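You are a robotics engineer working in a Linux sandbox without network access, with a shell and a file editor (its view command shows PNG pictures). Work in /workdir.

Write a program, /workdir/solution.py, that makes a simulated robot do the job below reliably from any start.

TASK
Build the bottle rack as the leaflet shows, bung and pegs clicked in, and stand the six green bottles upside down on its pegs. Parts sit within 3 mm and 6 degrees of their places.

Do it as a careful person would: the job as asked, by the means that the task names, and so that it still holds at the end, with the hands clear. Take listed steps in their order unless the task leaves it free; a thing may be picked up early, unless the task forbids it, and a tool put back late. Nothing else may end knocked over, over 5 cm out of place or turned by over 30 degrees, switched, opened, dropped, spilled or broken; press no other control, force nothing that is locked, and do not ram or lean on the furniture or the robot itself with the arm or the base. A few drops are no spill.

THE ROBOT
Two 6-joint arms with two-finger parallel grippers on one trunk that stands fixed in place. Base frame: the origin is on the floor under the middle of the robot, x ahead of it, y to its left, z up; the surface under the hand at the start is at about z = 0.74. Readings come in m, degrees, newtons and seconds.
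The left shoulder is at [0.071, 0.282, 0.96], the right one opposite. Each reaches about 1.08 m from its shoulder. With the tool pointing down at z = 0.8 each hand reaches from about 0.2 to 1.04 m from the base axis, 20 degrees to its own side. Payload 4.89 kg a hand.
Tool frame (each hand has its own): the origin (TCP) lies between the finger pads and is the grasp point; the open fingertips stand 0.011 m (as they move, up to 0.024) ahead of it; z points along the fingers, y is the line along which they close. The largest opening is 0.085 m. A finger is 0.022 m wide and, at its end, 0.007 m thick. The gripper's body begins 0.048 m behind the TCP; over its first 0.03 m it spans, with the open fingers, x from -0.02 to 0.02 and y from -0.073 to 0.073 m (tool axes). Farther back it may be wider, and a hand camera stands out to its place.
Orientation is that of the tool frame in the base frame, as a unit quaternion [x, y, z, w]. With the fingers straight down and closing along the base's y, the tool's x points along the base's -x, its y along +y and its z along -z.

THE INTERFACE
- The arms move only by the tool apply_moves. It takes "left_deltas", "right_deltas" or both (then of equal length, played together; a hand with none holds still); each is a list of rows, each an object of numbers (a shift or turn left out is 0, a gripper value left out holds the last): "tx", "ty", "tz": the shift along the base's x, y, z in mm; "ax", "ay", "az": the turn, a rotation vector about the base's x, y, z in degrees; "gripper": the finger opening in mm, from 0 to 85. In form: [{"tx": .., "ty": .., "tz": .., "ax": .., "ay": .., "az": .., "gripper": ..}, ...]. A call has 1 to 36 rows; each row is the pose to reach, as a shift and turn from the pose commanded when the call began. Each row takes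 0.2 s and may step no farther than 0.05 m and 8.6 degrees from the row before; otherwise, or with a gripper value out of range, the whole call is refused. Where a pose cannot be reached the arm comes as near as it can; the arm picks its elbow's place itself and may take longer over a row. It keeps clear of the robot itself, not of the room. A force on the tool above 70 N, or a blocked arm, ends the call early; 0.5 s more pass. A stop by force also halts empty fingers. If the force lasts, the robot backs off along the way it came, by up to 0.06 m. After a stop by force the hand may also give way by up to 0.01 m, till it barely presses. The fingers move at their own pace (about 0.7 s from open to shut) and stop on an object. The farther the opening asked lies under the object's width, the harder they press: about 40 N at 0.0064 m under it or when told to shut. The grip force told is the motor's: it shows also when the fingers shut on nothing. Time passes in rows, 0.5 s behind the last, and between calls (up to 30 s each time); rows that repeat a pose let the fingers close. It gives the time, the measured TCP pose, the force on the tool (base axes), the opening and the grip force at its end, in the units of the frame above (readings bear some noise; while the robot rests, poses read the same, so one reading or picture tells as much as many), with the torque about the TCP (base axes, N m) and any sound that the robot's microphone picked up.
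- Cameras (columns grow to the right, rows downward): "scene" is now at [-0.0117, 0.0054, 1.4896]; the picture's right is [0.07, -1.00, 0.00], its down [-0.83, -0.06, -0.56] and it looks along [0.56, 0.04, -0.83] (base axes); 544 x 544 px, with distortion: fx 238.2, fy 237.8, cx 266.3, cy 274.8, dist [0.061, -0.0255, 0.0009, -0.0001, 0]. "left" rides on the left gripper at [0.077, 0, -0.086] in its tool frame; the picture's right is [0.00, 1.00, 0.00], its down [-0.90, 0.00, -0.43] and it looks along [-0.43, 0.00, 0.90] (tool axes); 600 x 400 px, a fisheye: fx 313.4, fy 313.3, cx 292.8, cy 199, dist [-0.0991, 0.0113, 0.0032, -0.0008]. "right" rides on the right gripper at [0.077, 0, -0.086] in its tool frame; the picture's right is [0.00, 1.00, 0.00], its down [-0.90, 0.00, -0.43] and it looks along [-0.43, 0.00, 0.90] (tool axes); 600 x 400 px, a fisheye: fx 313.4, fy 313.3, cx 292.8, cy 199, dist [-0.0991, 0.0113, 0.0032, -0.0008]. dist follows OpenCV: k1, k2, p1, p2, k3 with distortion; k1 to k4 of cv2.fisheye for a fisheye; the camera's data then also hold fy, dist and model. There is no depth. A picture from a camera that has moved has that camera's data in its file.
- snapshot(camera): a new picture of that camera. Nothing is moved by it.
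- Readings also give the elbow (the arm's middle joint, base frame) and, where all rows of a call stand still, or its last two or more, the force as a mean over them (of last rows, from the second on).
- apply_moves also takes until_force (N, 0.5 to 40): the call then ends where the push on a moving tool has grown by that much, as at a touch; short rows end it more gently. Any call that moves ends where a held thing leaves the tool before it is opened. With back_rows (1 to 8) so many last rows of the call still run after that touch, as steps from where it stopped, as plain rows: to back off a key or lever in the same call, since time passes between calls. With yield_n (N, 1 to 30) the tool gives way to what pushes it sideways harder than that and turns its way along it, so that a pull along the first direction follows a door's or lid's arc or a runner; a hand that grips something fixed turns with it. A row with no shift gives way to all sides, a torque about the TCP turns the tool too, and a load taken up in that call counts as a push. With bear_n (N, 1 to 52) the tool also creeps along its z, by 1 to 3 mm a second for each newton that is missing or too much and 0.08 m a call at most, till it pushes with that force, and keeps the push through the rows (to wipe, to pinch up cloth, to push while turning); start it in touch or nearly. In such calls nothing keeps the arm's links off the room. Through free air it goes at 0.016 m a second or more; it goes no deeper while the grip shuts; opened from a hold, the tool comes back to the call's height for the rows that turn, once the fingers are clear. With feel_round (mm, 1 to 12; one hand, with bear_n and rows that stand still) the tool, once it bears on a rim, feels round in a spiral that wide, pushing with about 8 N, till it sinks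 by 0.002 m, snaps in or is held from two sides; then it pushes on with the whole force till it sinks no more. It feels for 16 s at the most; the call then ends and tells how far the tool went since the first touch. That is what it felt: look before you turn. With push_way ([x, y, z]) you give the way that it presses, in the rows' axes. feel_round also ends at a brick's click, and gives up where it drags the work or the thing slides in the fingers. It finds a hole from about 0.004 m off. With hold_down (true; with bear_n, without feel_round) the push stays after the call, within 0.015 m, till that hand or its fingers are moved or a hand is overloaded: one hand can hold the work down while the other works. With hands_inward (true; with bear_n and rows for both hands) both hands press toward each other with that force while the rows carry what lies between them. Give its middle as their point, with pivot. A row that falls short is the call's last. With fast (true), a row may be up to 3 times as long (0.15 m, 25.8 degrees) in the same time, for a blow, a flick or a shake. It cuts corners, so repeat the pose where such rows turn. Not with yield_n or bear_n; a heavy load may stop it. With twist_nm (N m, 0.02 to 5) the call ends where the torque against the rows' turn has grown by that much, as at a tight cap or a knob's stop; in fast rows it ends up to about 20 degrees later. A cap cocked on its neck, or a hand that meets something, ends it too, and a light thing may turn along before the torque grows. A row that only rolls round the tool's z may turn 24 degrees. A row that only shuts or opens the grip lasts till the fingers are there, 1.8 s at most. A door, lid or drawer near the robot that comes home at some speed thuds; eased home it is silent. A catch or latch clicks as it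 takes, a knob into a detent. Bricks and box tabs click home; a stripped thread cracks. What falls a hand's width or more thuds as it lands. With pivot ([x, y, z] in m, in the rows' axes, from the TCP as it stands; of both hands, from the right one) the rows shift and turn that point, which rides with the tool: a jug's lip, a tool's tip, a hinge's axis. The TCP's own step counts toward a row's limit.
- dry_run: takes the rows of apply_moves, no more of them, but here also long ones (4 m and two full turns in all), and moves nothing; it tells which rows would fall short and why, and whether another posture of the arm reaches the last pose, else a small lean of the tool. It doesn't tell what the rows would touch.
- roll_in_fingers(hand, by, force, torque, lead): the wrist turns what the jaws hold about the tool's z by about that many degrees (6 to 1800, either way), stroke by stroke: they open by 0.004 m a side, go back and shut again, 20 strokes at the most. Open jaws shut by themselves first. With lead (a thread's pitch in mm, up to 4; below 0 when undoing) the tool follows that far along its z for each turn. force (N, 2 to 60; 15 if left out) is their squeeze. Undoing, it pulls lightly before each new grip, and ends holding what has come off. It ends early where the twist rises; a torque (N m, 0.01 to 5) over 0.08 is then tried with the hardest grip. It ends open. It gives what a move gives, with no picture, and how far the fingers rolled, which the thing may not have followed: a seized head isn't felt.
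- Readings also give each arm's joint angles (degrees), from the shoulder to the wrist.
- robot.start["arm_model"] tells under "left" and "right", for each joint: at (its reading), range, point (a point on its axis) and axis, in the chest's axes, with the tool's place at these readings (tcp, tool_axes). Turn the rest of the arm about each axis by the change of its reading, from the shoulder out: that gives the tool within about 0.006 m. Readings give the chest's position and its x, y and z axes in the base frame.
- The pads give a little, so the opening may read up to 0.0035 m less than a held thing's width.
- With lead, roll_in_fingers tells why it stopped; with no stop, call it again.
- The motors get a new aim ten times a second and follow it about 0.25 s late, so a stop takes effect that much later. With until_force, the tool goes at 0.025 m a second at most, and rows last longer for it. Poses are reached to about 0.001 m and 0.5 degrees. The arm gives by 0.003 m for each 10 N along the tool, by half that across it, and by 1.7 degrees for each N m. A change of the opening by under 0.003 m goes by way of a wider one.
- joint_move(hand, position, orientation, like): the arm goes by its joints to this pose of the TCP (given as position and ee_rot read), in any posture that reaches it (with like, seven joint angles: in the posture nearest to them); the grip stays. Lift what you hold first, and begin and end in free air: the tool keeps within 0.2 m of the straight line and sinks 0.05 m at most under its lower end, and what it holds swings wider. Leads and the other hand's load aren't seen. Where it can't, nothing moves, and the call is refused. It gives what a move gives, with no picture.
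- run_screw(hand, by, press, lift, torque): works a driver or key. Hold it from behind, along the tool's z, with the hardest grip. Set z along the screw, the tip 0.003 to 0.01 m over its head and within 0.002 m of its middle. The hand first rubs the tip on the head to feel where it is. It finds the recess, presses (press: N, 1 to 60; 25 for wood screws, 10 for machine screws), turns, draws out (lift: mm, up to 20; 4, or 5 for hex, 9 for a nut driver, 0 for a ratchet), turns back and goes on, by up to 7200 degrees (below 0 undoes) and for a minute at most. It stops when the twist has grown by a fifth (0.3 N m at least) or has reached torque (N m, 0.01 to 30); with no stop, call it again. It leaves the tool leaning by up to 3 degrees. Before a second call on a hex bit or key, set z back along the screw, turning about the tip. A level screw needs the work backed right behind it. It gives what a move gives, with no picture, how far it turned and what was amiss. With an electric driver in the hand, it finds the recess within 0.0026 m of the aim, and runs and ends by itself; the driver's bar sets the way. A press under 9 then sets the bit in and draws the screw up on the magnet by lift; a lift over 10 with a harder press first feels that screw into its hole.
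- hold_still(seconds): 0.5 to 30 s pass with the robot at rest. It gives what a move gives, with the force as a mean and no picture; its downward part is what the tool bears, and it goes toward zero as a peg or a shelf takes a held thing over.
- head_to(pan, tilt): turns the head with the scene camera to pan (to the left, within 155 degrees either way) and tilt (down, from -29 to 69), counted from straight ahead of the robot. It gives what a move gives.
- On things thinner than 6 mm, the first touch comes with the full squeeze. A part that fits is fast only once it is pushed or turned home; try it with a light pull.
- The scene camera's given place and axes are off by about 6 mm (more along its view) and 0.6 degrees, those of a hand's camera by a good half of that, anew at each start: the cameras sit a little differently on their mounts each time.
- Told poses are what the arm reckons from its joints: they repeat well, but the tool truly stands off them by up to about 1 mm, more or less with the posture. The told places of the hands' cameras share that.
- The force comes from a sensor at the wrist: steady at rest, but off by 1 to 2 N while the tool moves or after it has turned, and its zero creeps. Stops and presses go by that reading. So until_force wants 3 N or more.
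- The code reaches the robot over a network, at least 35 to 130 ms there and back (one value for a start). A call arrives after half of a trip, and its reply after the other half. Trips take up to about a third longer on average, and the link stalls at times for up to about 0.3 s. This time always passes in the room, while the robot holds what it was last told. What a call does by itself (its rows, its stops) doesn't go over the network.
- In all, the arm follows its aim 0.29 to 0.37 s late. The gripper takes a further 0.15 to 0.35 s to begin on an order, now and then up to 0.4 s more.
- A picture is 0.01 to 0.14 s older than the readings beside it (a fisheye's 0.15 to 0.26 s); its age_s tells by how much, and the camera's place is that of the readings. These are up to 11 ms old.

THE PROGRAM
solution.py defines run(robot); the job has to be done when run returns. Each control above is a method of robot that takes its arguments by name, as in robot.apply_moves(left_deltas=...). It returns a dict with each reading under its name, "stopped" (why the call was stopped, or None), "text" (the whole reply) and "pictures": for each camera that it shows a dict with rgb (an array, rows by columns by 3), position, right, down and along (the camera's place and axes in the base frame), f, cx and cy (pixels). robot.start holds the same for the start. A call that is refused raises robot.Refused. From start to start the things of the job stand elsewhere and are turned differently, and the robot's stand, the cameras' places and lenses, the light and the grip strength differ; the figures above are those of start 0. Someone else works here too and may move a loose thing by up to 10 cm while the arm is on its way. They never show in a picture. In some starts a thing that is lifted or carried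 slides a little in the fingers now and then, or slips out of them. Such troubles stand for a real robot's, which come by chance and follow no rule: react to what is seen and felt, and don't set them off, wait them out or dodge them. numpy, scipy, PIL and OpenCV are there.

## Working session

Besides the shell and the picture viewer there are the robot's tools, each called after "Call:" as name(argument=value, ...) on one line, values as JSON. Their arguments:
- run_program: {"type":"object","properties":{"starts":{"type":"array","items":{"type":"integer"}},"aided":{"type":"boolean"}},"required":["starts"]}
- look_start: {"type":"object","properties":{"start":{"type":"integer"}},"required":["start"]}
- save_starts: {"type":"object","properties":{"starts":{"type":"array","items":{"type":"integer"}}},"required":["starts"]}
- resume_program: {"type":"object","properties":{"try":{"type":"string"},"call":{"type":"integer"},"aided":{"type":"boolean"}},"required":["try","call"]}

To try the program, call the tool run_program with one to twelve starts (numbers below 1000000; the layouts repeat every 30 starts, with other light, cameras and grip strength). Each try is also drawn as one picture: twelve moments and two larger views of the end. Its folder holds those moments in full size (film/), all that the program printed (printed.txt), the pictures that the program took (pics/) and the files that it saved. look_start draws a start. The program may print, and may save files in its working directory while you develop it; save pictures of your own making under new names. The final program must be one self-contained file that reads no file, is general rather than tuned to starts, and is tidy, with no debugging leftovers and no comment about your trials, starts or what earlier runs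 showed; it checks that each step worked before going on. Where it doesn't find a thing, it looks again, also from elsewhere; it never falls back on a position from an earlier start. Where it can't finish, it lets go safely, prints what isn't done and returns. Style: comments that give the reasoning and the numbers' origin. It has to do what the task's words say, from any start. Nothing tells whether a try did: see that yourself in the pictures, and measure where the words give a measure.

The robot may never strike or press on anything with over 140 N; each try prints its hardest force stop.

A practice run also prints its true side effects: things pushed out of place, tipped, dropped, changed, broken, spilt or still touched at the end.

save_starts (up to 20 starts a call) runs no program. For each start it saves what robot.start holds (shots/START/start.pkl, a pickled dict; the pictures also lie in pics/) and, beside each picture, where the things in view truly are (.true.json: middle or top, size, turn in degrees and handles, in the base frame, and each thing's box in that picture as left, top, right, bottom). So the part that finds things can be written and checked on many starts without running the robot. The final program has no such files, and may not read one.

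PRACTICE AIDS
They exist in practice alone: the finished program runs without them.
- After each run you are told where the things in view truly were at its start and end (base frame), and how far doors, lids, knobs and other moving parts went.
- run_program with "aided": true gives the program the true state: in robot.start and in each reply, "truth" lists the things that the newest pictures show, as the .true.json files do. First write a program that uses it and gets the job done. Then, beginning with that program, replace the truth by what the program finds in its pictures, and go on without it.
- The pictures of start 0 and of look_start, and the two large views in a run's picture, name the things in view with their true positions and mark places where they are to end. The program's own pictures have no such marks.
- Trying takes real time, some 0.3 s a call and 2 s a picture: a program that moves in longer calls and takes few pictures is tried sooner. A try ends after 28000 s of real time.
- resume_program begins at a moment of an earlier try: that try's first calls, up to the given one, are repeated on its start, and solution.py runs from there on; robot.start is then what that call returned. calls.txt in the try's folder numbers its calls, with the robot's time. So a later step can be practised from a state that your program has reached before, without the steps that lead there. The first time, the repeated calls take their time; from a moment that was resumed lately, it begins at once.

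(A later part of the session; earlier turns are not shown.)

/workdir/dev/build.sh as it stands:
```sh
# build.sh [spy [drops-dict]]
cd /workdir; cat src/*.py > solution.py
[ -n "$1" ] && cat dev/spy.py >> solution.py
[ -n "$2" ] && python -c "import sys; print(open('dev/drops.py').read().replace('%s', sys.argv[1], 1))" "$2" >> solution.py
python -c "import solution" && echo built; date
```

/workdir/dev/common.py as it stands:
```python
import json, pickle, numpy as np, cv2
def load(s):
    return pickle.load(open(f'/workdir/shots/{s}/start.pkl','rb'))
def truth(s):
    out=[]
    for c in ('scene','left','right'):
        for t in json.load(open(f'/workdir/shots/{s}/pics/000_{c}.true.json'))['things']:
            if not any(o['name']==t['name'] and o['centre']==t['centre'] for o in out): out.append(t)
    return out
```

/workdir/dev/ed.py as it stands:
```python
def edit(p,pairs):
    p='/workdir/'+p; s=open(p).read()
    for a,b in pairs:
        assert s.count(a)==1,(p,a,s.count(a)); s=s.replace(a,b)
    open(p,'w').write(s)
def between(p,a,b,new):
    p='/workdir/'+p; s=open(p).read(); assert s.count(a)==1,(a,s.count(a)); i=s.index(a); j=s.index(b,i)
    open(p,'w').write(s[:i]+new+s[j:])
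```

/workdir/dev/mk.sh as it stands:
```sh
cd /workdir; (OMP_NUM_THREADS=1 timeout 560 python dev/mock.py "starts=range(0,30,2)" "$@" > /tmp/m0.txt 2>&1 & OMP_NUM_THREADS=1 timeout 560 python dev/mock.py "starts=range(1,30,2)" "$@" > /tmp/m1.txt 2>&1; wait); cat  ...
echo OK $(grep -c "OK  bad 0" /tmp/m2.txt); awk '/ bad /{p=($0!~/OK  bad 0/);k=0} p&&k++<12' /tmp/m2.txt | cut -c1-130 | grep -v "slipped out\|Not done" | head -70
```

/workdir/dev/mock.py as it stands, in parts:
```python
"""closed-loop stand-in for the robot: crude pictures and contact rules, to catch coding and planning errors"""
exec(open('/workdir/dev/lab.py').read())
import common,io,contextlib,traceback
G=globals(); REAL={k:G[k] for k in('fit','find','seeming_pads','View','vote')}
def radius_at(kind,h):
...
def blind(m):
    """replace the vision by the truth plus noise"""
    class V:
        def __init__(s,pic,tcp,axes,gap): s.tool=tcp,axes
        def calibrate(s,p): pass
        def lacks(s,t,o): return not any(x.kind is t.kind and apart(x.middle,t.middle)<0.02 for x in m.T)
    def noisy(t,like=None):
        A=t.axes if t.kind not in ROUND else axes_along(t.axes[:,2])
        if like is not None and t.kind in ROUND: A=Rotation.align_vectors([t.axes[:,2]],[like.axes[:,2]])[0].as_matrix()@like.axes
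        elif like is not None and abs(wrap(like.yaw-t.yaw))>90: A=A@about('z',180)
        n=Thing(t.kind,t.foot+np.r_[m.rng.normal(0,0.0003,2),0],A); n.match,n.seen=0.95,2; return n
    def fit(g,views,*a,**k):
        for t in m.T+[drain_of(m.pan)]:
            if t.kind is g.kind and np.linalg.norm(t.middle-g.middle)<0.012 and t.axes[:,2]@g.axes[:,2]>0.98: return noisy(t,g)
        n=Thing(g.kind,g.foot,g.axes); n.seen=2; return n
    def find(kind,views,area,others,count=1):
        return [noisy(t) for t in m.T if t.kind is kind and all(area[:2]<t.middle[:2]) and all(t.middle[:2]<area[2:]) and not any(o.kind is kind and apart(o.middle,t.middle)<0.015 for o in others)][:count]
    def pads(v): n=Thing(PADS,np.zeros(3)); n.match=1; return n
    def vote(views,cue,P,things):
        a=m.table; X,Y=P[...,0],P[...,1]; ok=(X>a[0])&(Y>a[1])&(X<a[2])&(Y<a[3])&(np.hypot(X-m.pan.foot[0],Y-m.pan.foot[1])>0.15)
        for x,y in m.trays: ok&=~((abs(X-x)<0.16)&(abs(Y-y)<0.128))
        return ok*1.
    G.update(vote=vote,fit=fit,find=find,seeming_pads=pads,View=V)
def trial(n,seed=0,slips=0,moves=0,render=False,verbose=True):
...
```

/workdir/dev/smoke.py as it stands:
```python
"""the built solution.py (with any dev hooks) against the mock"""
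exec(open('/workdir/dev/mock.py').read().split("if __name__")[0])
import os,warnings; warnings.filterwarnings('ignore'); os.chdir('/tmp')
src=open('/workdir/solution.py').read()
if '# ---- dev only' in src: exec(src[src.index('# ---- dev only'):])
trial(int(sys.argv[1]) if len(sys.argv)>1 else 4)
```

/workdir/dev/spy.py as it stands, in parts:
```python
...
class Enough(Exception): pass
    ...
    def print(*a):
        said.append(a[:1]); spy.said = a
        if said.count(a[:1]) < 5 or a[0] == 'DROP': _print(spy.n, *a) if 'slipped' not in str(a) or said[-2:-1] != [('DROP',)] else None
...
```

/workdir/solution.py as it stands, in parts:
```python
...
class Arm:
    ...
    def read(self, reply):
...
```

```bash
cd /workdir && grep -n "REAL *=" dev/mock.py; python - <<'EOF'
import sys; sys.path.insert(0,'/workdir/dev')
from ed import *
edit('dev/mock.py',[("seeming_pads=pads,View=V)","seeming_pads=pads,View=V,trued_pads=lambda p,*a:p)"),("'seeming_pads'","'seeming_pads','trued_pads'")])
EOF
python dev/smoke.py 3; time sh dev/mk.sh slips=3 seed=3 moves=1; time python dev/mock.py "starts=[7]" render=1
```

```text
4:G=globals(); REAL={k:G[k] for k in('fit','find','seeming_pads','View','vote')}
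3 0 OK  bad 1 time 611 calls 310 pics 60 cpu 8 minroom 0.0176 rail 29
      280 BAD posture left [ 0.45  0.35  0.9  -0.   30.   -0.  ] 0.638 False
OK 25
26 3 FAIL bad 0 time 611 calls 408 pics 122 cpu 57 minroom 0.0274 bung 63
      19 EVENT slip bung drop 0.020 -> [ 0.92 -0.51  0.75] tilt 110 yaw -145
      44 let go bung drop 0.000 -> [ 0.94 -0.55  0.75] tilt 57 yaw 0
      60 EVENT slip bung drop 0.012 -> [ 0.92 -0.5   0.75] tilt 110 yaw 144
      85 let go bung drop 0.000 -> [ 0.94 -0.55  0.75] tilt 108 yaw -180
      103 let go bung drop 0.000 -> [ 0.94 -0.55  0.75] tilt 108 yaw -180
      115 EVENT slip bung drop 0.020 -> [ 0.89 -0.53  0.75] tilt 110 yaw -126
      140 let go bung drop 0.002 -> [ 0.93 -0.56  0.75] tilt 108 yaw -134
      147 EVENT moved bung [-0.03  0.07  0.  ]
1 3 OK  bad 15 time 817 calls 433 pics 96 cpu 17 minroom 0.0055 rail 17
      70 EVENT slip peg drop 0.032 -> [ 0.45 -0.4   0.75] tilt 98 yaw -97
      95 let go peg drop 0.000 -> [ 0.57 -0.32  0.76] tilt 98 yaw 150
      110 EVENT moved peg [ 0.01 -0.04 -0.  ]
      110 >> Setback: a peg is not where it was seen.
      113 BAD arms close left [   0.58   -0.24    1.06 -116.26   -0.     -0.  ] [ 0.63 -0.4   1.11]
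      115 BAD arms close left [   0.57   -0.26    0.98 -101.26   -0.     -0.  ] [ 0.63 -0.4   1.11]
      117 BAD arms close left [  0.5   -0.29   0.98 -33.76  -0.    -0.  ] [ 0.63 -0.4   1.11]
      119 BAD arms close left [ 0.48 -0.33  1.02  3.74 -0.   -0.  ] [ 0.63 -0.4   1.11]
      124 let go peg drop 0.000 -> [ 0.64 -0.33  0.78] tilt 0 yaw 0
      336 EVENT slip bottle drop 0.088 -> [0.6  0.32 0.77] tilt 90 yaw -90
9 3 OK  bad 7 time 923 calls 472 pics 101 cpu 24 minroom 0.002 rail 165
      97 let go peg drop 0.000 -> [ 0.59 -0.15  0.78] tilt 0 yaw 131
      148 EVENT slip peg drop 0.013 -> [0.44 0.14 0.76] tilt 98 yaw 94
      173 let go peg drop 0.000 -> [ 0.47 -0.22  0.76] tilt 98 yaw 150
      188 EVENT moved peg [-0.    0.03  0.  ]
      188 >> Setback: a peg is not where it was seen.
      190 BAD posture right [ 0.45 -0.36  1.05 -0.   50.   -0.  ] 0.623 False
      197 BAD arms close left [ 0.38 -0.23  1.08  1.75 -0.   -0.  ] [ 0.44 -0.4   1.11]
      198 BAD posture right [ 0.44 -0.39  1.08 -3.75 50.   -0.  ] 0.603 False
      202 let go peg drop 0.000 -> [ 0.44 -0.3   0.78] tilt 0 yaw -30
      283 EVENT slip bottle drop 0.197 -> [ 0.58 -0.1   0.77] tilt 90 yaw 175
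13 3 OK  bad 1 time 745 calls 392 pics 84 cpu 12 minroom 0.0175 rail 29
      121 EVENT slip peg drop 0.065 -> [ 0.56 -0.49  0.76] tilt 98 yaw 79
      125 EVENT moved peg [0.01 0.03 0.  ]
      146 let go peg drop 0.000 -> [ 0.59 -0.37  0.76] tilt 98 yaw -150
      164 let go peg drop 0.000 -> [ 0.54 -0.37  0.78] tilt 0 yaw 0
      165 BAD posture right [ 0.52 -0.37  0.85 -0.   50.   -0.  ] 0.638 False
      244 EVENT slip bottle drop 0.021 -> [0.62 0.18 0.82] tilt 0 yaw 25
23 3 OK  bad 5 time 824 calls 409 pics 79 cpu 17 minroom 0.0092 bottle 55
      43 EVENT moved pan [-0.01  0.04  0.  ]
      109 let go peg drop 0.000 -> [ 0.65 -0.25  0.78] tilt 0 yaw -55
      202 EVENT slip bottle drop 0.220 -> [0.48 0.1  0.77] tilt 90 yaw -90
      225 let go bottle drop 0.000 -> [ 0.52 -0.29  0.82] tilt 0 yaw -30
      311 EVENT slip bottle drop 0.203 -> [0.64 0.19 0.79] tilt 90 yaw -56
      326 BAD load hit bottle bottle -0.008
      327 BAD load hit bottle bottle -0.009
      327 EVENT slip bottle drop 0.040 -> [ 0.58 -0.27  0.77] tilt 90 yaw -90
7 0 OK  bad 0 time 646 calls 325 pics 63 cpu 39 minroom 0.0068 peg 48
real	4m48.784s
user	8m38.683s
sys	0m1.473s

real	0m39.084s
user	0m39.093s
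sys	0m0.480s
```

```bash
cd /workdir && sh dev/build.sh && awk 'length>120{print FILENAME": "FNR}' solution.py; python -m pyflakes solution.py 2>&1 | head; python - <<'EOF'
import re,ast
s=open('/workdir/solution.py').read()
t=ast.parse(s)
names=set()
for n in ast.walk(t):
    if isinstance(n,(ast.FunctionDef,ast.ClassDef)): names.add(n.name)
    if isinstance(n,ast.Name): names.add(n.id)
    if isinstance(n,ast.Attribute) and isinstance(n.ctx,ast.Store): names.add(n.attr)
print([n for n in names if len(re.findall(r'\b'+n+r'\b',s))<2])
EOF
rm -rf /tmp/src_v6; cp -r src /tmp/src_v6; md5sum solution.py; df -h /workdir | tail -1
```

```text
built
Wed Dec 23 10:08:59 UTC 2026
python3.13: No module named pyflakes
['Exception', 'str', 'dict', 'enumerate']
d17604b4136e6cb7d568a9ed2c4f5141  solution.py
/dev/vda        252G  6.1G   76G   8% /
```

Call:
run_program(starts=[130,131,132,133,134,135,136,137,138,139,140,141])

```text
start 130: the program ran to its end; ended at 870 s after 386 calls; force stops 0; side effects: none; picture: runs/035_start130/film.png
truly, at the start (base frame, m): drip pan middle [0.732, -0.024, 0.749], turned -91.0 degrees; peg rail middle [0.685, -0.248, 0.755], turned 0.0 degrees; peg rail middle [0.685, -0.324, 0.755], turned 0.0 degrees; stubby beer bottle middle [0.813, 0.391, 0.819], turned 100.0 degrees; stubby beer bottle middle [0.6, 0.273, 0.819], turned 52.0 degrees; stubby beer bottle middle [0.658, 0.401, 0.819], turned 75.0 degrees; stubby beer bottle middle [0.563, -0.065, 0.815], turned 160.0 degrees; stubby beer bottle middle [0.526, 0.071, 0.815], turned -115.0 degrees; stubby beer bottle middle [0.78, 0.209, 0.819], turned 23.0 degrees; drain bung middle [0.898, -0.39, 0.752], turned 77.0 degrees; bottle peg middle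 [0.653, -0.4, 0.784], turned -100.0 degrees; bottle peg middle [0.58, -0.486, 0.78], turned 93.0 degrees; bottle peg middle [0.68, -0.532, 0.78], turned 57.0 degrees; bottle peg middle [0.581, -0.146, 0.78], turned -23.0 degrees; bottle peg middle [0.932, -0.328, 0.78], turned 142.0 degrees; bottle peg middle [0.574, -0.423, 0.784], turned 175.0 degrees
truly, at the end (base frame, m): drip pan middle [0.733, -0.02, 0.749], turned -91.0 degrees; peg rail middle [0.784, -0.021, 0.755], turned 89.0 degrees; peg rail middle [0.68, -0.019, 0.755], turned 89.0 degrees; stubby beer bottle middle [0.679, -0.018, 0.846], turned 98.0 degrees; stubby beer bottle middle [0.681, 0.072, 0.846], turned 137.0 degrees; stubby beer bottle middle [0.677, -0.111, 0.846], turned 124.0 degrees; stubby beer bottle middle [0.785, 0.07, 0.846], turned 18.0 degrees; stubby beer bottle middle [0.783, -0.022, 0.846], turned -57.0 degrees; stubby beer bottle middle [0.782, -0.113, 0.846], turned 175.0 degrees; drain bung middle [0.732, -0.066, 0.757], turned 66.0 degrees; bottle peg middle [0.678, -0.111, 0.798], turned -91.0 degrees; bottle peg middle [0.68, -0.019, 0.798], turned 81.0 degrees; bottle peg middle [0.682, 0.073, 0.798], turned 86.0 degrees; bottle peg middle [0.783, -0.113, 0.798], turned -74.0 degrees; bottle peg middle [0.784, -0.021, 0.798], turned 161.0 degrees; bottle peg middle [0.786, 0.071, 0.798], turned -135.0 degrees
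Setback: the left hand's load slipped out.
The rack is built and holds the six bottles.

start 131: the program ran to its end; ended at 775 s after 360 calls; force stops 0; side effects: none; picture: runs/035_start131/film.png
truly, at the start (base frame, m): drip pan middle [0.556, 0.014, 0.749], turned 180.0 degrees; peg rail middle [0.535, -0.148, 0.755], turned 0.0 degrees; peg rail middle [0.535, -0.224, 0.755], turned 0.0 degrees; stubby beer bottle middle [0.41, 0.33, 0.819], turned 75.0 degrees; stubby beer bottle middle [0.676, 0.211, 0.815], turned 179.0 degrees; stubby beer bottle middle [0.611, 0.452, 0.819], turned -71.0 degrees; stubby beer bottle middle [0.491, 0.443, 0.819], turned 125.0 degrees; stubby beer bottle middle [0.518, 0.214, 0.815], turned -11.0 degrees; stubby beer bottle middle [0.598, 0.369, 0.819], turned 83.0 degrees; drain bung middle [0.763, -0.227, 0.752], turned -23.0 degrees; bottle peg middle [0.507, -0.41, 0.78], turned -3.0 degrees; bottle peg middle [0.425, -0.467, 0.78], turned -137.0 degrees; bottle peg middle [0.355, -0.329, 0.78], turned -26.0 degrees; bottle peg middle [0.561, -0.337, 0.784], turned -45.0 degrees; bottle peg middle [0.617, -0.453, 0.78], turned 26.0 degrees; bottle peg middle [0.856, -0.234, 0.78], turned -90.0 degrees
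truly, at the end (base frame, m): drip pan middle [0.555, 0.015, 0.749], turned 179.0 degrees; peg rail middle [0.554, -0.036, 0.755], turned -1.0 degrees; peg rail middle [0.555, 0.068, 0.755], turned -1.0 degrees; stubby beer bottle middle [0.461, -0.035, 0.846], turned 155.0 degrees; stubby beer bottle middle [0.554, -0.035, 0.846], turned 10.0 degrees; stubby beer bottle middle [0.462, 0.069, 0.846], turned -59.0 degrees; stubby beer bottle middle [0.555, 0.068, 0.846], turned 44.0 degrees; stubby beer bottle middle [0.645, -0.037, 0.846], turned -160.0 degrees; stubby beer bottle middle [0.646, 0.067, 0.846], turned 87.0 degrees; drain bung middle [0.509, 0.016, 0.757], turned -14.0 degrees; bottle peg middle [0.463, 0.069, 0.798], turned 27.0 degrees; bottle peg middle [0.555, 0.068, 0.798], turned -158.0 degrees; bottle peg middle [0.647, 0.067, 0.798], turned 63.0 degrees; bottle peg middle [0.462, -0.035, 0.798], turned -25.0 degrees; bottle peg middle [0.554, -0.036, 0.798], turned 46.0 degrees; bottle peg middle [0.646, -0.037, 0.798], turned -121.0 degrees
The rack is built and holds the six bottles.

start 132: the program ran to its end; ended at 686 s after 325 calls; force stops 0; side effects: none; picture: runs/035_start132/film.png
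truly, at the start (base frame, m): drip pan middle [0.62, 0.086, 0.749], turned -88.0 degrees; peg rail middle [0.585, -0.148, 0.755], turned 0.0 degrees; peg rail middle [0.585, -0.224, 0.755], turned 0.0 degrees; stubby beer bottle middle [0.447, 0.484, 0.819], turned 151.0 degrees; stubby beer bottle middle [0.436, 0.386, 0.819], turned 40.0 degrees; stubby beer bottle middle [0.558, 0.502, 0.819], turned 86.0 degrees; stubby beer bottle middle [0.449, 0.119, 0.815], turned 80.0 degrees; stubby beer bottle middle [0.56, 0.346, 0.819], turned -107.0 degrees; stubby beer bottle middle [0.677, 0.364, 0.819], turned -4.0 degrees; drain bung middle [0.796, -0.372, 0.752], turned -72.0 degrees; bottle peg middle [0.463, -0.46, 0.78], turned -134.0 degrees; bottle peg middle [0.397, -0.191, 0.78], turned -129.0 degrees; bottle peg middle [0.448, -0.072, 0.78], turned -68.0 degrees; bottle peg middle [0.593, -0.29, 0.784], turned -168.0 degrees; bottle peg middle [0.462, -0.337, 0.784], turned 88.0 degrees; bottle peg middle [0.616, -0.437, 0.78], turned -75.0 degrees
truly, at the end (base frame, m): drip pan middle [0.62, 0.087, 0.749], turned -88.0 degrees; peg rail middle [0.673, 0.089, 0.755], turned 92.0 degrees; peg rail middle [0.568, 0.085, 0.755], turned 92.0 degrees; stubby beer bottle middle [0.57, -0.007, 0.846], turned 51.0 degrees; stubby beer bottle middle [0.565, 0.176, 0.846], turned 131.0 degrees; stubby beer bottle middle [0.567, 0.084, 0.846], turned 126.0 degrees; stubby beer bottle middle [0.668, 0.18, 0.846], turned 102.0 degrees; stubby beer bottle middle [0.674, 0.089, 0.846], turned -44.0 degrees; stubby beer bottle middle [0.675, -0.004, 0.846], turned -141.0 degrees; drain bung middle [0.622, 0.041, 0.757], turned -50.0 degrees; bottle peg middle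 [0.571, -0.007, 0.798], turned -112.0 degrees; bottle peg middle [0.673, 0.089, 0.798], turned -127.0 degrees; bottle peg middle [0.669, 0.18, 0.798], turned -65.0 degrees; bottle peg middle [0.676, -0.003, 0.798], turned -165.0 degrees; bottle peg middle [0.568, 0.085, 0.798], turned 100.0 degrees; bottle peg middle [0.565, 0.177, 0.798], turned -86.0 degrees
The rack is built and holds the six bottles.

start 133: the program ran to its end; ended at 620 s after 299 calls; force stops 0; side effects: none; picture: runs/035_start133/film.png
truly, at the start (base frame, m): drip pan middle [0.589, -0.067, 0.749], turned -96.0 degrees; peg rail middle [0.535, -0.298, 0.755], turned 0.0 degrees; peg rail middle [0.535, -0.374, 0.755], turned 0.0 degrees; stubby beer bottle middle [0.405, 0.356, 0.819], turned 133.0 degrees; stubby beer bottle middle [0.387, 0.013, 0.815], turned -174.0 degrees; stubby beer bottle middle [0.4, 0.253, 0.819], turned -163.0 degrees; stubby beer bottle middle [0.522, 0.174, 0.819], turned 164.0 degrees; stubby beer bottle middle [0.629, 0.276, 0.819], turned -128.0 degrees; stubby beer bottle middle [0.616, 0.177, 0.819], turned 25.0 degrees; drain bung middle [0.763, -0.527, 0.752], turned -141.0 degrees; bottle peg middle [0.355, -0.254, 0.78], turned -62.0 degrees; bottle peg middle [0.584, -0.464, 0.784], turned -61.0 degrees; bottle peg middle [0.513, -0.46, 0.784], turned 115.0 degrees; bottle peg middle [0.423, -0.164, 0.78], turned -54.0 degrees; bottle peg middle [0.804, -0.407, 0.78], turned -71.0 degrees; bottle peg middle [0.678, -0.488, 0.784], turned -55.0 degrees
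truly, at the end (base frame, m): drip pan middle [0.492, -0.041, 0.749], turned -98.0 degrees; peg rail middle [0.53, -0.046, 0.763], turned 75.0 degrees; peg rail middle [0.535, -0.374, 0.755], turned 0.0 degrees; stubby beer bottle middle [0.405, 0.356, 0.819], turned 133.0 degrees; stubby beer bottle middle [0.371, 0.015, 0.815], turned -172.0 degrees; stubby beer bottle middle [0.4, 0.253, 0.819], turned -163.0 degrees; stubby beer bottle middle [0.522, 0.174, 0.819], turned 164.0 degrees; stubby beer bottle middle [0.629, 0.276, 0.819], turned -128.0 degrees; stubby beer bottle middle [0.616, 0.177, 0.819], turned 25.0 degrees; drain bung middle [0.486, -0.086, 0.757], turned -134.0 degrees; bottle peg middle [0.355, -0.254, 0.78], turned -62.0 degrees; bottle peg middle [0.584, -0.464, 0.784], turned -61.0 degrees; bottle peg middle [0.513, -0.46, 0.784], turned 116.0 degrees; bottle peg middle [0.361, -0.155, 0.78], turned -39.0 degrees; bottle peg middle [0.804, -0.407, 0.78], turned -71.0 degrees; bottle peg middle [0.678, -0.488, 0.784], turned -55.0 degrees
Setback: the right hand's load slipped out.
Setback: the right hand missed a rail.
Setback: the right hand missed a rail.
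Setback: the right hand missed a rail.
Setback: the right hand missed a rail.
Setback: the right hand missed a rail.
Setback: the right hand missed a rail.
Setback: the right hand missed a rail.
Setback: the right hand missed a rail.
Setback: the right hand missed a rail.
Setback: the right hand missed a rail.
Setback: the right hand missed a rail.
Setback: the right hand missed a rail.
Setback: the right hand missed a rail.
Setback: the right hand missed a rail.
Setback: the right hand missed a rail.
Setback: the right hand missed a rail.
Setback: the right hand missed a rail.
Setback: the right hand missed a rail.
Setback: the right hand missed a rail.
Setback: the right hand missed a rail.
Setback: the right hand missed a rail.
Setback: the right hand missed a rail.
Not done: the first rail (0 of 1 in place), the second rail (0 of 1 in place), the first row of pegs (0 of 3 in place), the second row of pegs (0 of 3 in place), the first row of bottles (0 of 3 in place), the second row of bottles (0 of 3 in place).

start 134: the program ran to its end; ended at 736 s after 340 calls; force stops 0; side effects: none; picture: runs/035_start134/film.png
truly, at the start (base frame, m): drip pan middle [0.639, 0.081, 0.749], turned 77.0 degrees; peg rail middle [0.635, -0.148, 0.755], turned 0.0 degrees; peg rail middle [0.635, -0.224, 0.755], turned 0.0 degrees; stubby beer bottle middle [0.46, 0.239, 0.815], turned 3.0 degrees; stubby beer bottle middle [0.712, 0.517, 0.819], turned 11.0 degrees; stubby beer bottle middle [0.63, 0.471, 0.819], turned -15.0 degrees; stubby beer bottle middle [0.629, 0.382, 0.819], turned 81.0 degrees; stubby beer bottle middle [0.49, 0.467, 0.819], turned -85.0 degrees; stubby beer bottle middle [0.726, 0.402, 0.819], turned 170.0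 degrees; drain bung middle [0.554, -0.417, 0.752], turned 99.0 degrees; bottle peg middle [0.598, -0.418, 0.78], turned -1.0 degrees; bottle peg middle [0.817, -0.197, 0.78], turned -15.0 degrees; bottle peg middle [0.884, -0.286, 0.78], turned 130.0 degrees; bottle peg middle [0.514, -0.333, 0.784], turned 151.0 degrees; bottle peg middle [0.9, -0.222, 0.78], turned 122.0 degrees; bottle peg middle [0.657, -0.297, 0.784], turned -126.0 degrees
truly, at the end (base frame, m): drip pan middle [0.641, 0.083, 0.749], turned 77.0 degrees; peg rail middle [0.589, 0.094, 0.755], turned 77.0 degrees; peg rail middle [0.691, 0.072, 0.755], turned 77.0 degrees; stubby beer bottle middle [0.61, 0.184, 0.846], turned -166.0 degrees; stubby beer bottle middle [0.671, -0.019, 0.846], turned -175.0 degrees; stubby beer bottle middle [0.711, 0.161, 0.846], turned 153.0 degrees; stubby beer bottle middle [0.589, 0.094, 0.846], turned 117.0 degrees; stubby beer bottle middle [0.691, 0.07, 0.846], turned -9.0 degrees; stubby beer bottle middle [0.569, 0.003, 0.846], turned 28.0 degrees; drain bung middle [0.651, 0.128, 0.757], turned 117.0 degrees; bottle peg middle [0.671, -0.018, 0.798], turned 16.0 degrees; bottle peg middle [0.711, 0.161, 0.798], turned 146.0 degrees; bottle peg middle [0.569, 0.004, 0.798], turned 159.0 degrees; bottle peg middle [0.691, 0.072, 0.798], turned 78.0 degrees; bottle peg middle [0.61, 0.184, 0.798], turned -108.0 degrees; parts tray middle [0.627, 0.432, 0.746], turned -84.0 degrees
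The rack is built and holds the six bottles.

start 135: the program ran to its end; ended at 731 s after 339 calls; force stops 0; side effects: none; picture: runs/035_start135/film.png
truly, at the start (base frame, m): drip pan middle [0.678, 0.028, 0.749], turned -14.0 degrees; peg rail middle [0.685, -0.198, 0.755], turned 0.0 degrees; peg rail middle [0.685, -0.274, 0.755], turned 0.0 degrees; stubby beer bottle middle [0.559, 0.309, 0.819], turned 43.0 degrees; stubby beer bottle middle [0.769, 0.429, 0.819], turned 97.0 degrees; stubby beer bottle middle [0.674, 0.371, 0.819], turned -74.0 degrees; stubby beer bottle middle [0.653, 0.247, 0.819], turned -57.0 degrees; stubby beer bottle middle [0.819, 0.354, 0.819], turned 178.0 degrees; stubby beer bottle middle [0.754, 0.241, 0.819], turned -52.0 degrees; drain bung middle [0.809, -0.142, 0.752], turned 34.0 degrees; bottle peg middle [0.493, -0.151, 0.78], turned 121.0 degrees; bottle peg middle [0.589, -0.353, 0.784], turned -177.0 degrees; bottle peg middle [0.679, -0.337, 0.784], turned 28.0 degrees; bottle peg middle [0.663, -0.523, 0.78], turned 86.0 degrees; bottle peg middle [0.628, -0.462, 0.78], turned 165.0 degrees; bottle peg middle [0.992, -0.211, 0.78], turned 28.0 degrees
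truly, at the end (base frame, m): drip pan middle [0.678, 0.028, 0.749], turned -14.0 degrees; peg rail middle [0.69, 0.079, 0.755], turned -14.0 degrees; peg rail middle [0.665, -0.022, 0.755], turned -14.0 degrees; stubby beer bottle middle [0.6, 0.099, 0.846], turned 134.0 degrees; stubby beer bottle middle [0.575, -0.002, 0.846], turned 93.0 degrees; stubby beer bottle middle [0.754, -0.044, 0.846], turned -88.0 degrees; stubby beer bottle middle [0.778, 0.057, 0.846], turned -117.0 degrees; stubby beer bottle middle [0.664, -0.022, 0.846], turned 23.0 degrees; stubby beer bottle middle [0.69, 0.079, 0.846], turned -121.0 degrees; drain bung middle [0.723, 0.017, 0.757], turned 41.0 degrees; bottle peg middle [0.6, 0.1, 0.798], turned 127.0 degrees; bottle peg middle [0.69, 0.079, 0.798], turned -161.0 degrees; bottle peg middle [0.779, 0.057, 0.798], turned 44.0 degrees; bottle peg middle [0.576, -0.001, 0.798], turned 101.0 degrees; bottle peg middle [0.665, -0.022, 0.798], turned -179.0 degrees; bottle peg middle [0.755, -0.044, 0.798], turned 24.0 degrees
Setback: the left hand's load slipped out.
The rack is built and holds the six bottles.

start 136: the program ran to its end; ended at 750 s after 346 calls; force stops 0; side effects: none; picture: runs/035_start136/film.png
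truly, at the start (base frame, m): drip pan middle [0.575, 0.055, 0.749], turned -98.0 degrees; peg rail middle [0.535, -0.198, 0.755], turned 0.0 degrees; peg rail middle [0.535, -0.274, 0.755], turned 0.0 degrees; stubby beer bottle middle [0.403, 0.175, 0.815], turned -108.0 degrees; stubby beer bottle middle [0.464, 0.314, 0.819], turned -90.0 degrees; stubby beer bottle middle [0.662, 0.479, 0.819], turned 85.0 degrees; stubby beer bottle middle [0.387, 0.0, 0.815], turned 153.0 degrees; stubby beer bottle middle [0.448, 0.468, 0.819], turned -110.0 degrees; stubby beer bottle middle [0.53, 0.432, 0.819], turned 104.0 degrees; drain bung middle [0.431, -0.401, 0.756], turned -147.0 degrees; bottle peg middle [0.419, -0.113, 0.78], turned -174.0 degrees; bottle peg middle [0.73, -0.442, 0.78], turned -124.0 degrees; bottle peg middle [0.794, -0.29, 0.78], turned 84.0 degrees; bottle peg middle [0.514, -0.504, 0.78], turned -44.0 degrees; bottle peg middle [0.609, -0.515, 0.78], turned -20.0 degrees; bottle peg middle [0.484, -0.401, 0.784], turned 75.0 degrees
truly, at the end (base frame, m): drip pan middle [0.576, 0.055, 0.749], turned -98.0 degrees; peg rail middle [0.627, 0.048, 0.755], turned 82.0 degrees; peg rail middle [0.525, 0.061, 0.755], turned 82.0 degrees; stubby beer bottle middle [0.627, 0.048, 0.846], turned -69.0 degrees; stubby beer bottle middle [0.615, -0.044, 0.846], turned -80.0 degrees; stubby beer bottle middle [0.512, -0.029, 0.846], turned 118.0 degrees; stubby beer bottle middle [0.639, 0.139, 0.846], turned 15.0 degrees; stubby beer bottle middle [0.525, 0.061, 0.846], turned -55.0 degrees; stubby beer bottle middle [0.536, 0.152, 0.846], turned 99.0 degrees; drain bung middle [0.57, 0.009, 0.757], turned -124.0 degrees; bottle peg middle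 [0.615, -0.043, 0.798], turned 180.0 degrees; bottle peg middle [0.627, 0.048, 0.798], turned -101.0 degrees; bottle peg middle [0.639, 0.139, 0.798], turned 97.0 degrees; bottle peg middle [0.513, -0.03, 0.798], turned -11.0 degrees; bottle peg middle [0.525, 0.061, 0.798], turned 35.0 degrees; bottle peg middle [0.537, 0.153, 0.798], turned 99.0 degrees
The rack is built and holds the six bottles.

start 137: the program ran to its end; ended at 788 s after 371 calls; force stops 0; side effects: none; picture: runs/035_start137/film.png
truly, at the start (base frame, m): drip pan middle [0.649, 0.097, 0.749], turned -83.0 degrees; peg rail middle [0.635, -0.148, 0.755], turned 0.0 degrees; peg rail middle [0.635, -0.224, 0.755], turned 0.0 degrees; stubby beer bottle middle [0.502, 0.475, 0.819], turned -171.0 degrees; stubby beer bottle middle [0.472, 0.192, 0.815], turned 114.0 degrees; stubby beer bottle middle [0.602, 0.504, 0.819], turned 109.0 degrees; stubby beer bottle middle [0.648, 0.338, 0.819], turned -70.0 degrees; stubby beer bottle middle [0.766, 0.501, 0.819], turned -54.0 degrees; stubby beer bottle middle [0.736, 0.329, 0.819], turned -71.0 degrees; drain bung middle [0.844, -0.169, 0.752], turned 132.0 degrees; bottle peg middle [0.488, 0.104, 0.78], turned -75.0 degrees; bottle peg middle [0.629, -0.432, 0.78], turned -106.0 degrees; bottle peg middle [0.436, -0.229, 0.78], turned -117.0 degrees; bottle peg middle [0.716, -0.406, 0.78], turned -167.0 degrees; bottle peg middle [0.502, -0.297, 0.784], turned -130.0 degrees; bottle peg middle [0.968, -0.217, 0.78], turned 121.0 degrees
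truly, at the end (base frame, m): drip pan middle [0.649, 0.097, 0.749], turned -83.0 degrees; peg rail middle [0.7, 0.103, 0.755], turned 97.0 degrees; peg rail middle [0.597, 0.09, 0.755], turned 98.0 degrees; stubby beer bottle middle [0.584, 0.181, 0.846], turned 13.0 degrees; stubby beer bottle middle [0.687, 0.194, 0.846], turned 73.0 degrees; stubby beer bottle middle [0.597, 0.089, 0.846], turned 17.0 degrees; stubby beer bottle middle [0.7, 0.102, 0.846], turned -69.0 degrees; stubby beer bottle middle [0.61, -0.001, 0.846], turned -89.0 degrees; stubby beer bottle middle [0.711, 0.011, 0.846], turned -69.0 degrees; drain bung middle [0.655, 0.051, 0.757], turned 141.0 degrees; bottle peg middle [0.712, 0.012, 0.798], turned -98.0 degrees; bottle peg middle [0.597, 0.09, 0.798], turned -85.0 degrees; bottle peg middle [0.688, 0.194, 0.798], turned -109.0 degrees; bottle peg middle [0.609, -0.002, 0.798], turned -149.0 degrees; bottle peg middle [0.585, 0.181, 0.798], turned 139.0 degrees; parts tray middle [0.631, 0.407, 0.746], turned -90.0 degrees
Setback: the left hand's load slipped out.
Setback: the left hand's load slipped out.
The rack is built and holds the six bottles.

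start 138: the program ran to its end; ended at 738 s after 343 calls; force stops 0; side effects: none; picture: runs/035_start138/film.png
truly, at the start (base frame, m): drip pan middle [0.533, 0.044, 0.749], turned 2.0 degrees; peg rail middle [0.535, -0.198, 0.755], turned 0.0 degrees; peg rail middle [0.535, -0.274, 0.755], turned 0.0 degrees; stubby beer bottle middle [0.414, 0.395, 0.819], turned -89.0 degrees; stubby beer bottle middle [0.415, 0.285, 0.819], turned -89.0 degrees; stubby beer bottle middle [0.55, 0.406, 0.819], turned -152.0 degrees; stubby beer bottle middle [0.509, 0.286, 0.819], turned -89.0 degrees; stubby beer bottle middle [0.664, 0.381, 0.819], turned 64.0 degrees; stubby beer bottle middle [0.603, 0.288, 0.819], turned -89.0 degrees; drain bung middle [0.438, -0.107, 0.752], turned 169.0 degrees; bottle peg middle [0.619, -0.461, 0.78], turned 13.0 degrees; bottle peg middle [0.522, -0.469, 0.78], turned 103.0 degrees; bottle peg middle [0.557, -0.109, 0.78], turned 93.0 degrees; bottle peg middle [0.828, -0.213, 0.78], turned -104.0 degrees; bottle peg middle [0.811, -0.299, 0.78], turned -115.0 degrees; bottle peg middle [0.346, -0.297, 0.78], turned -68.0 degrees
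truly, at the end (base frame, m): drip pan middle [0.533, 0.043, 0.749], turned 2.0 degrees; peg rail middle [0.531, 0.095, 0.755], turned 2.0 degrees; peg rail middle [0.534, -0.009, 0.755], turned 2.0 degrees; stubby beer bottle middle [0.441, -0.013, 0.846], turned -110.0 degrees; stubby beer bottle middle [0.439, 0.09, 0.846], turned -48.0 degrees; stubby beer bottle middle [0.534, -0.009, 0.846], turned -7.0 degrees; stubby beer bottle middle [0.623, 0.097, 0.846], turned -79.0 degrees; stubby beer bottle middle [0.625, -0.006, 0.846], turned 136.0 degrees; stubby beer bottle middle [0.531, 0.095, 0.846], turned -80.0 degrees; drain bung middle [0.579, 0.045, 0.757], turned 169.0 degrees; bottle peg middle [0.442, -0.012, 0.798], turned 45.0 degrees; bottle peg middle [0.534, -0.009, 0.798], turned 123.0 degrees; bottle peg middle [0.623, 0.098, 0.798], turned 95.0 degrees; bottle peg middle [0.439, 0.091, 0.798], turned -93.0 degrees; bottle peg middle [0.532, 0.095, 0.798], turned -96.0 degrees; bottle peg middle [0.626, -0.006, 0.798], turned 13.0 degrees
The rack is built and holds the six bottles.

start 139: the program ran to its end; ended at 719 s after 333 calls; force stops 0; side effects: none; picture: runs/035_start139/film.png
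truly, at the start (base frame, m): drip pan middle [0.627, 0.07, 0.749], turned -179.0 degrees; peg rail middle [0.658, -0.12, 0.755], turned 2.0 degrees; peg rail middle [0.796, -0.432, 0.751], turned -15.0 degrees; stubby beer bottle middle [0.699, 0.422, 0.819], turned -141.0 degrees; stubby beer bottle middle [0.754, 0.338, 0.819], turned -172.0 degrees; stubby beer bottle middle [0.779, 0.232, 0.815], turned -35.0 degrees; stubby beer bottle middle [0.645, 0.305, 0.819], turned 126.0 degrees; stubby beer bottle middle [0.815, 0.443, 0.819], turned -139.0 degrees; stubby beer bottle middle [0.514, 0.229, 0.815], turned -119.0 degrees; drain bung middle [0.668, -0.258, 0.756], turned 11.0 degrees; bottle peg middle [0.678, -0.202, 0.784], turned -10.0 degrees; bottle peg middle [0.59, -0.205, 0.784], turned -71.0 degrees; bottle peg middle [0.766, -0.203, 0.784], turned 140.0 degrees; bottle peg middle [0.528, -0.268, 0.784], turned -124.0 degrees; bottle peg middle [0.878, -0.307, 0.78], turned 139.0 degrees; bottle peg middle [0.995, -0.151, 0.78], turned 20.0 degrees
truly, at the end (base frame, m): drip pan middle [0.626, 0.07, 0.749], turned -179.0 degrees; peg rail middle [0.627, 0.018, 0.755], turned 1.0 degrees; peg rail middle [0.625, 0.122, 0.755], turned 1.0 degrees; stubby beer bottle middle [0.624, 0.122, 0.846], turned -49.0 degrees; stubby beer bottle middle [0.716, 0.124, 0.846], turned -21.0 degrees; stubby beer bottle middle [0.626, 0.018, 0.846], turned -142.0 degrees; stubby beer bottle middle [0.534, 0.016, 0.846], turned 65.0 degrees; stubby beer bottle middle [0.533, 0.12, 0.846], turned 9.0 degrees; stubby beer bottle middle [0.718, 0.019, 0.846], turned -51.0 degrees; drain bung middle [0.58, 0.069, 0.757], turned -18.0 degrees; bottle peg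 middle [0.535, 0.016, 0.798], turned 1.0 degrees; bottle peg middle [0.627, 0.018, 0.798], turned -60.0 degrees; bottle peg middle [0.719, 0.019, 0.798], turned 150.0 degrees; bottle peg middle [0.533, 0.121, 0.798], turned -112.0 degrees; bottle peg middle [0.625, 0.122, 0.798], turned 160.0 degrees; bottle peg middle [0.717, 0.124, 0.798], turned 31.0 degrees
The rack is built and holds the six bottles.

start 140: the program ran to its end; ended at 725 s after 331 calls; force stops 0; side effects: none; picture: runs/035_start140/film.png
truly, at the start (base frame, m): drip pan middle [0.74, -0.02, 0.749], turned -85.0 degrees; peg rail middle [0.685, -0.248, 0.755], turned 0.0 degrees; peg rail middle [0.685, -0.324, 0.755], turned 0.0 degrees; stubby beer bottle middle [0.563, 0.11, 0.815], turned 95.0 degrees; stubby beer bottle middle [0.539, -0.001, 0.815], turned 121.0 degrees; stubby beer bottle middle [0.534, 0.249, 0.819], turned 6.0 degrees; stubby beer bottle middle [0.668, 0.254, 0.819], turned -158.0 degrees; stubby beer bottle middle [0.617, 0.406, 0.819], turned 66.0 degrees; stubby beer bottle middle [0.784, 0.29, 0.819], turned 98.0 degrees; drain bung middle [0.711, -0.395, 0.756], turned 129.0 degrees; bottle peg middle [0.539, -0.425, 0.784], turned 10.0 degrees; bottle peg middle [0.84, -0.547, 0.78], turned 48.0 degrees; bottle peg middle [0.641, -0.419, 0.784], turned -33.0 degrees; bottle peg middle [0.641, -0.54, 0.78], turned 72.0 degrees; bottle peg middle [0.535, -0.115, 0.78], turned 88.0 degrees; bottle peg middle [0.774, -0.577, 0.78], turned 53.0 degrees
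truly, at the end (base frame, m): drip pan middle [0.74, -0.019, 0.749], turned -84.0 degrees; peg rail middle [0.791, -0.014, 0.755], turned 96.0 degrees; peg rail middle [0.688, -0.024, 0.755], turned 96.0 degrees; stubby beer bottle middle [0.79, -0.013, 0.846], turned 101.0 degrees; stubby beer bottle middle [0.781, 0.078, 0.846], turned 56.0 degrees; stubby beer bottle middle [0.687, -0.024, 0.846], turned -160.0 degrees; stubby beer bottle middle [0.799, -0.105, 0.846], turned 3.0 degrees; stubby beer bottle middle [0.696, -0.116, 0.846], turned 149.0 degrees; stubby beer bottle middle [0.679, 0.067, 0.846], turned 89.0 degrees; bottle peg middle [0.8, -0.105, 0.798], turned 25.0 degrees; bottle peg middle [0.688, -0.024, 0.798], turned 64.0 degrees; bottle peg middle [0.782, 0.078, 0.798], turned -7.0 degrees; bottle peg middle [0.697, -0.116, 0.798], turned 97.0 degrees; bottle peg middle [0.791, -0.014, 0.798], turned 83.0 degrees; bottle peg middle [0.68, 0.067, 0.798], turned 108.0 degrees
The rack is built and holds the six bottles.

start 141: the program ran to its end; ended at 751 s after 326 calls; force stops 0; side effects: none; picture: runs/035_start141/film.png
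truly, at the start (base frame, m): drip pan middle [0.598, 0.027, 0.749], turned -87.0 degrees; peg rail middle [0.585, -0.198, 0.755], turned 0.0 degrees; peg rail middle [0.585, -0.274, 0.755], turned 0.0 degrees; stubby beer bottle middle [0.449, 0.426, 0.819], turned -64.0 degrees; stubby beer bottle middle [0.692, 0.236, 0.819], turned 172.0 degrees; stubby beer bottle middle [0.584, 0.257, 0.819], turned 177.0 degrees; stubby beer bottle middle [0.45, 0.341, 0.819], turned -9.0 degrees; stubby beer bottle middle [0.632, 0.377, 0.819], turned -116.0 degrees; stubby beer bottle middle [0.418, 0.026, 0.815], turned 125.0 degrees; drain bung middle [0.64, -0.519, 0.752], turned -45.0 degrees; bottle peg middle [0.518, -0.518, 0.78], turned -106.0 degrees; bottle peg middle [0.514, -0.401, 0.784], turned 142.0 degrees; bottle peg middle [0.444, -0.398, 0.784], turned -119.0 degrees; bottle peg middle [0.44, -0.1, 0.78], turned -170.0 degrees; bottle peg middle [0.692, -0.487, 0.78], turned -91.0 degrees; bottle peg middle [0.684, -0.352, 0.784], turned 58.0 degrees
truly, at the end (base frame, m): drip pan middle [0.598, 0.028, 0.749], turned -87.0 degrees; peg rail middle [0.649, 0.032, 0.755], turned 93.0 degrees; peg rail middle [0.545, 0.026, 0.755], turned 93.0 degrees; stubby beer bottle middle [0.55, -0.065, 0.846], turned -63.0 degrees; stubby beer bottle middle [0.654, -0.059, 0.846], turned 31.0 degrees; stubby beer bottle middle [0.649, 0.033, 0.846], turned 25.0 degrees; stubby beer bottle middle [0.539, 0.118, 0.846], turned -144.0 degrees; stubby beer bottle middle [0.544, 0.025, 0.846], turned -35.0 degrees; stubby beer bottle middle [0.643, 0.124, 0.846], turned 58.0 degrees; drain bung middle [0.601, -0.017, 0.757], turned -22.0 degrees; bottle peg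 middle [0.551, -0.066, 0.798], turned -82.0 degrees; bottle peg middle [0.649, 0.032, 0.798], turned 168.0 degrees; bottle peg middle [0.54, 0.118, 0.798], turned -69.0 degrees; bottle peg middle [0.655, -0.06, 0.798], turned -178.0 degrees; bottle peg middle [0.545, 0.026, 0.798], turned -58.0 degrees; bottle peg middle [0.644, 0.124, 0.798], turned 81.0 degrees
The rack is built and holds the six bottles.
```

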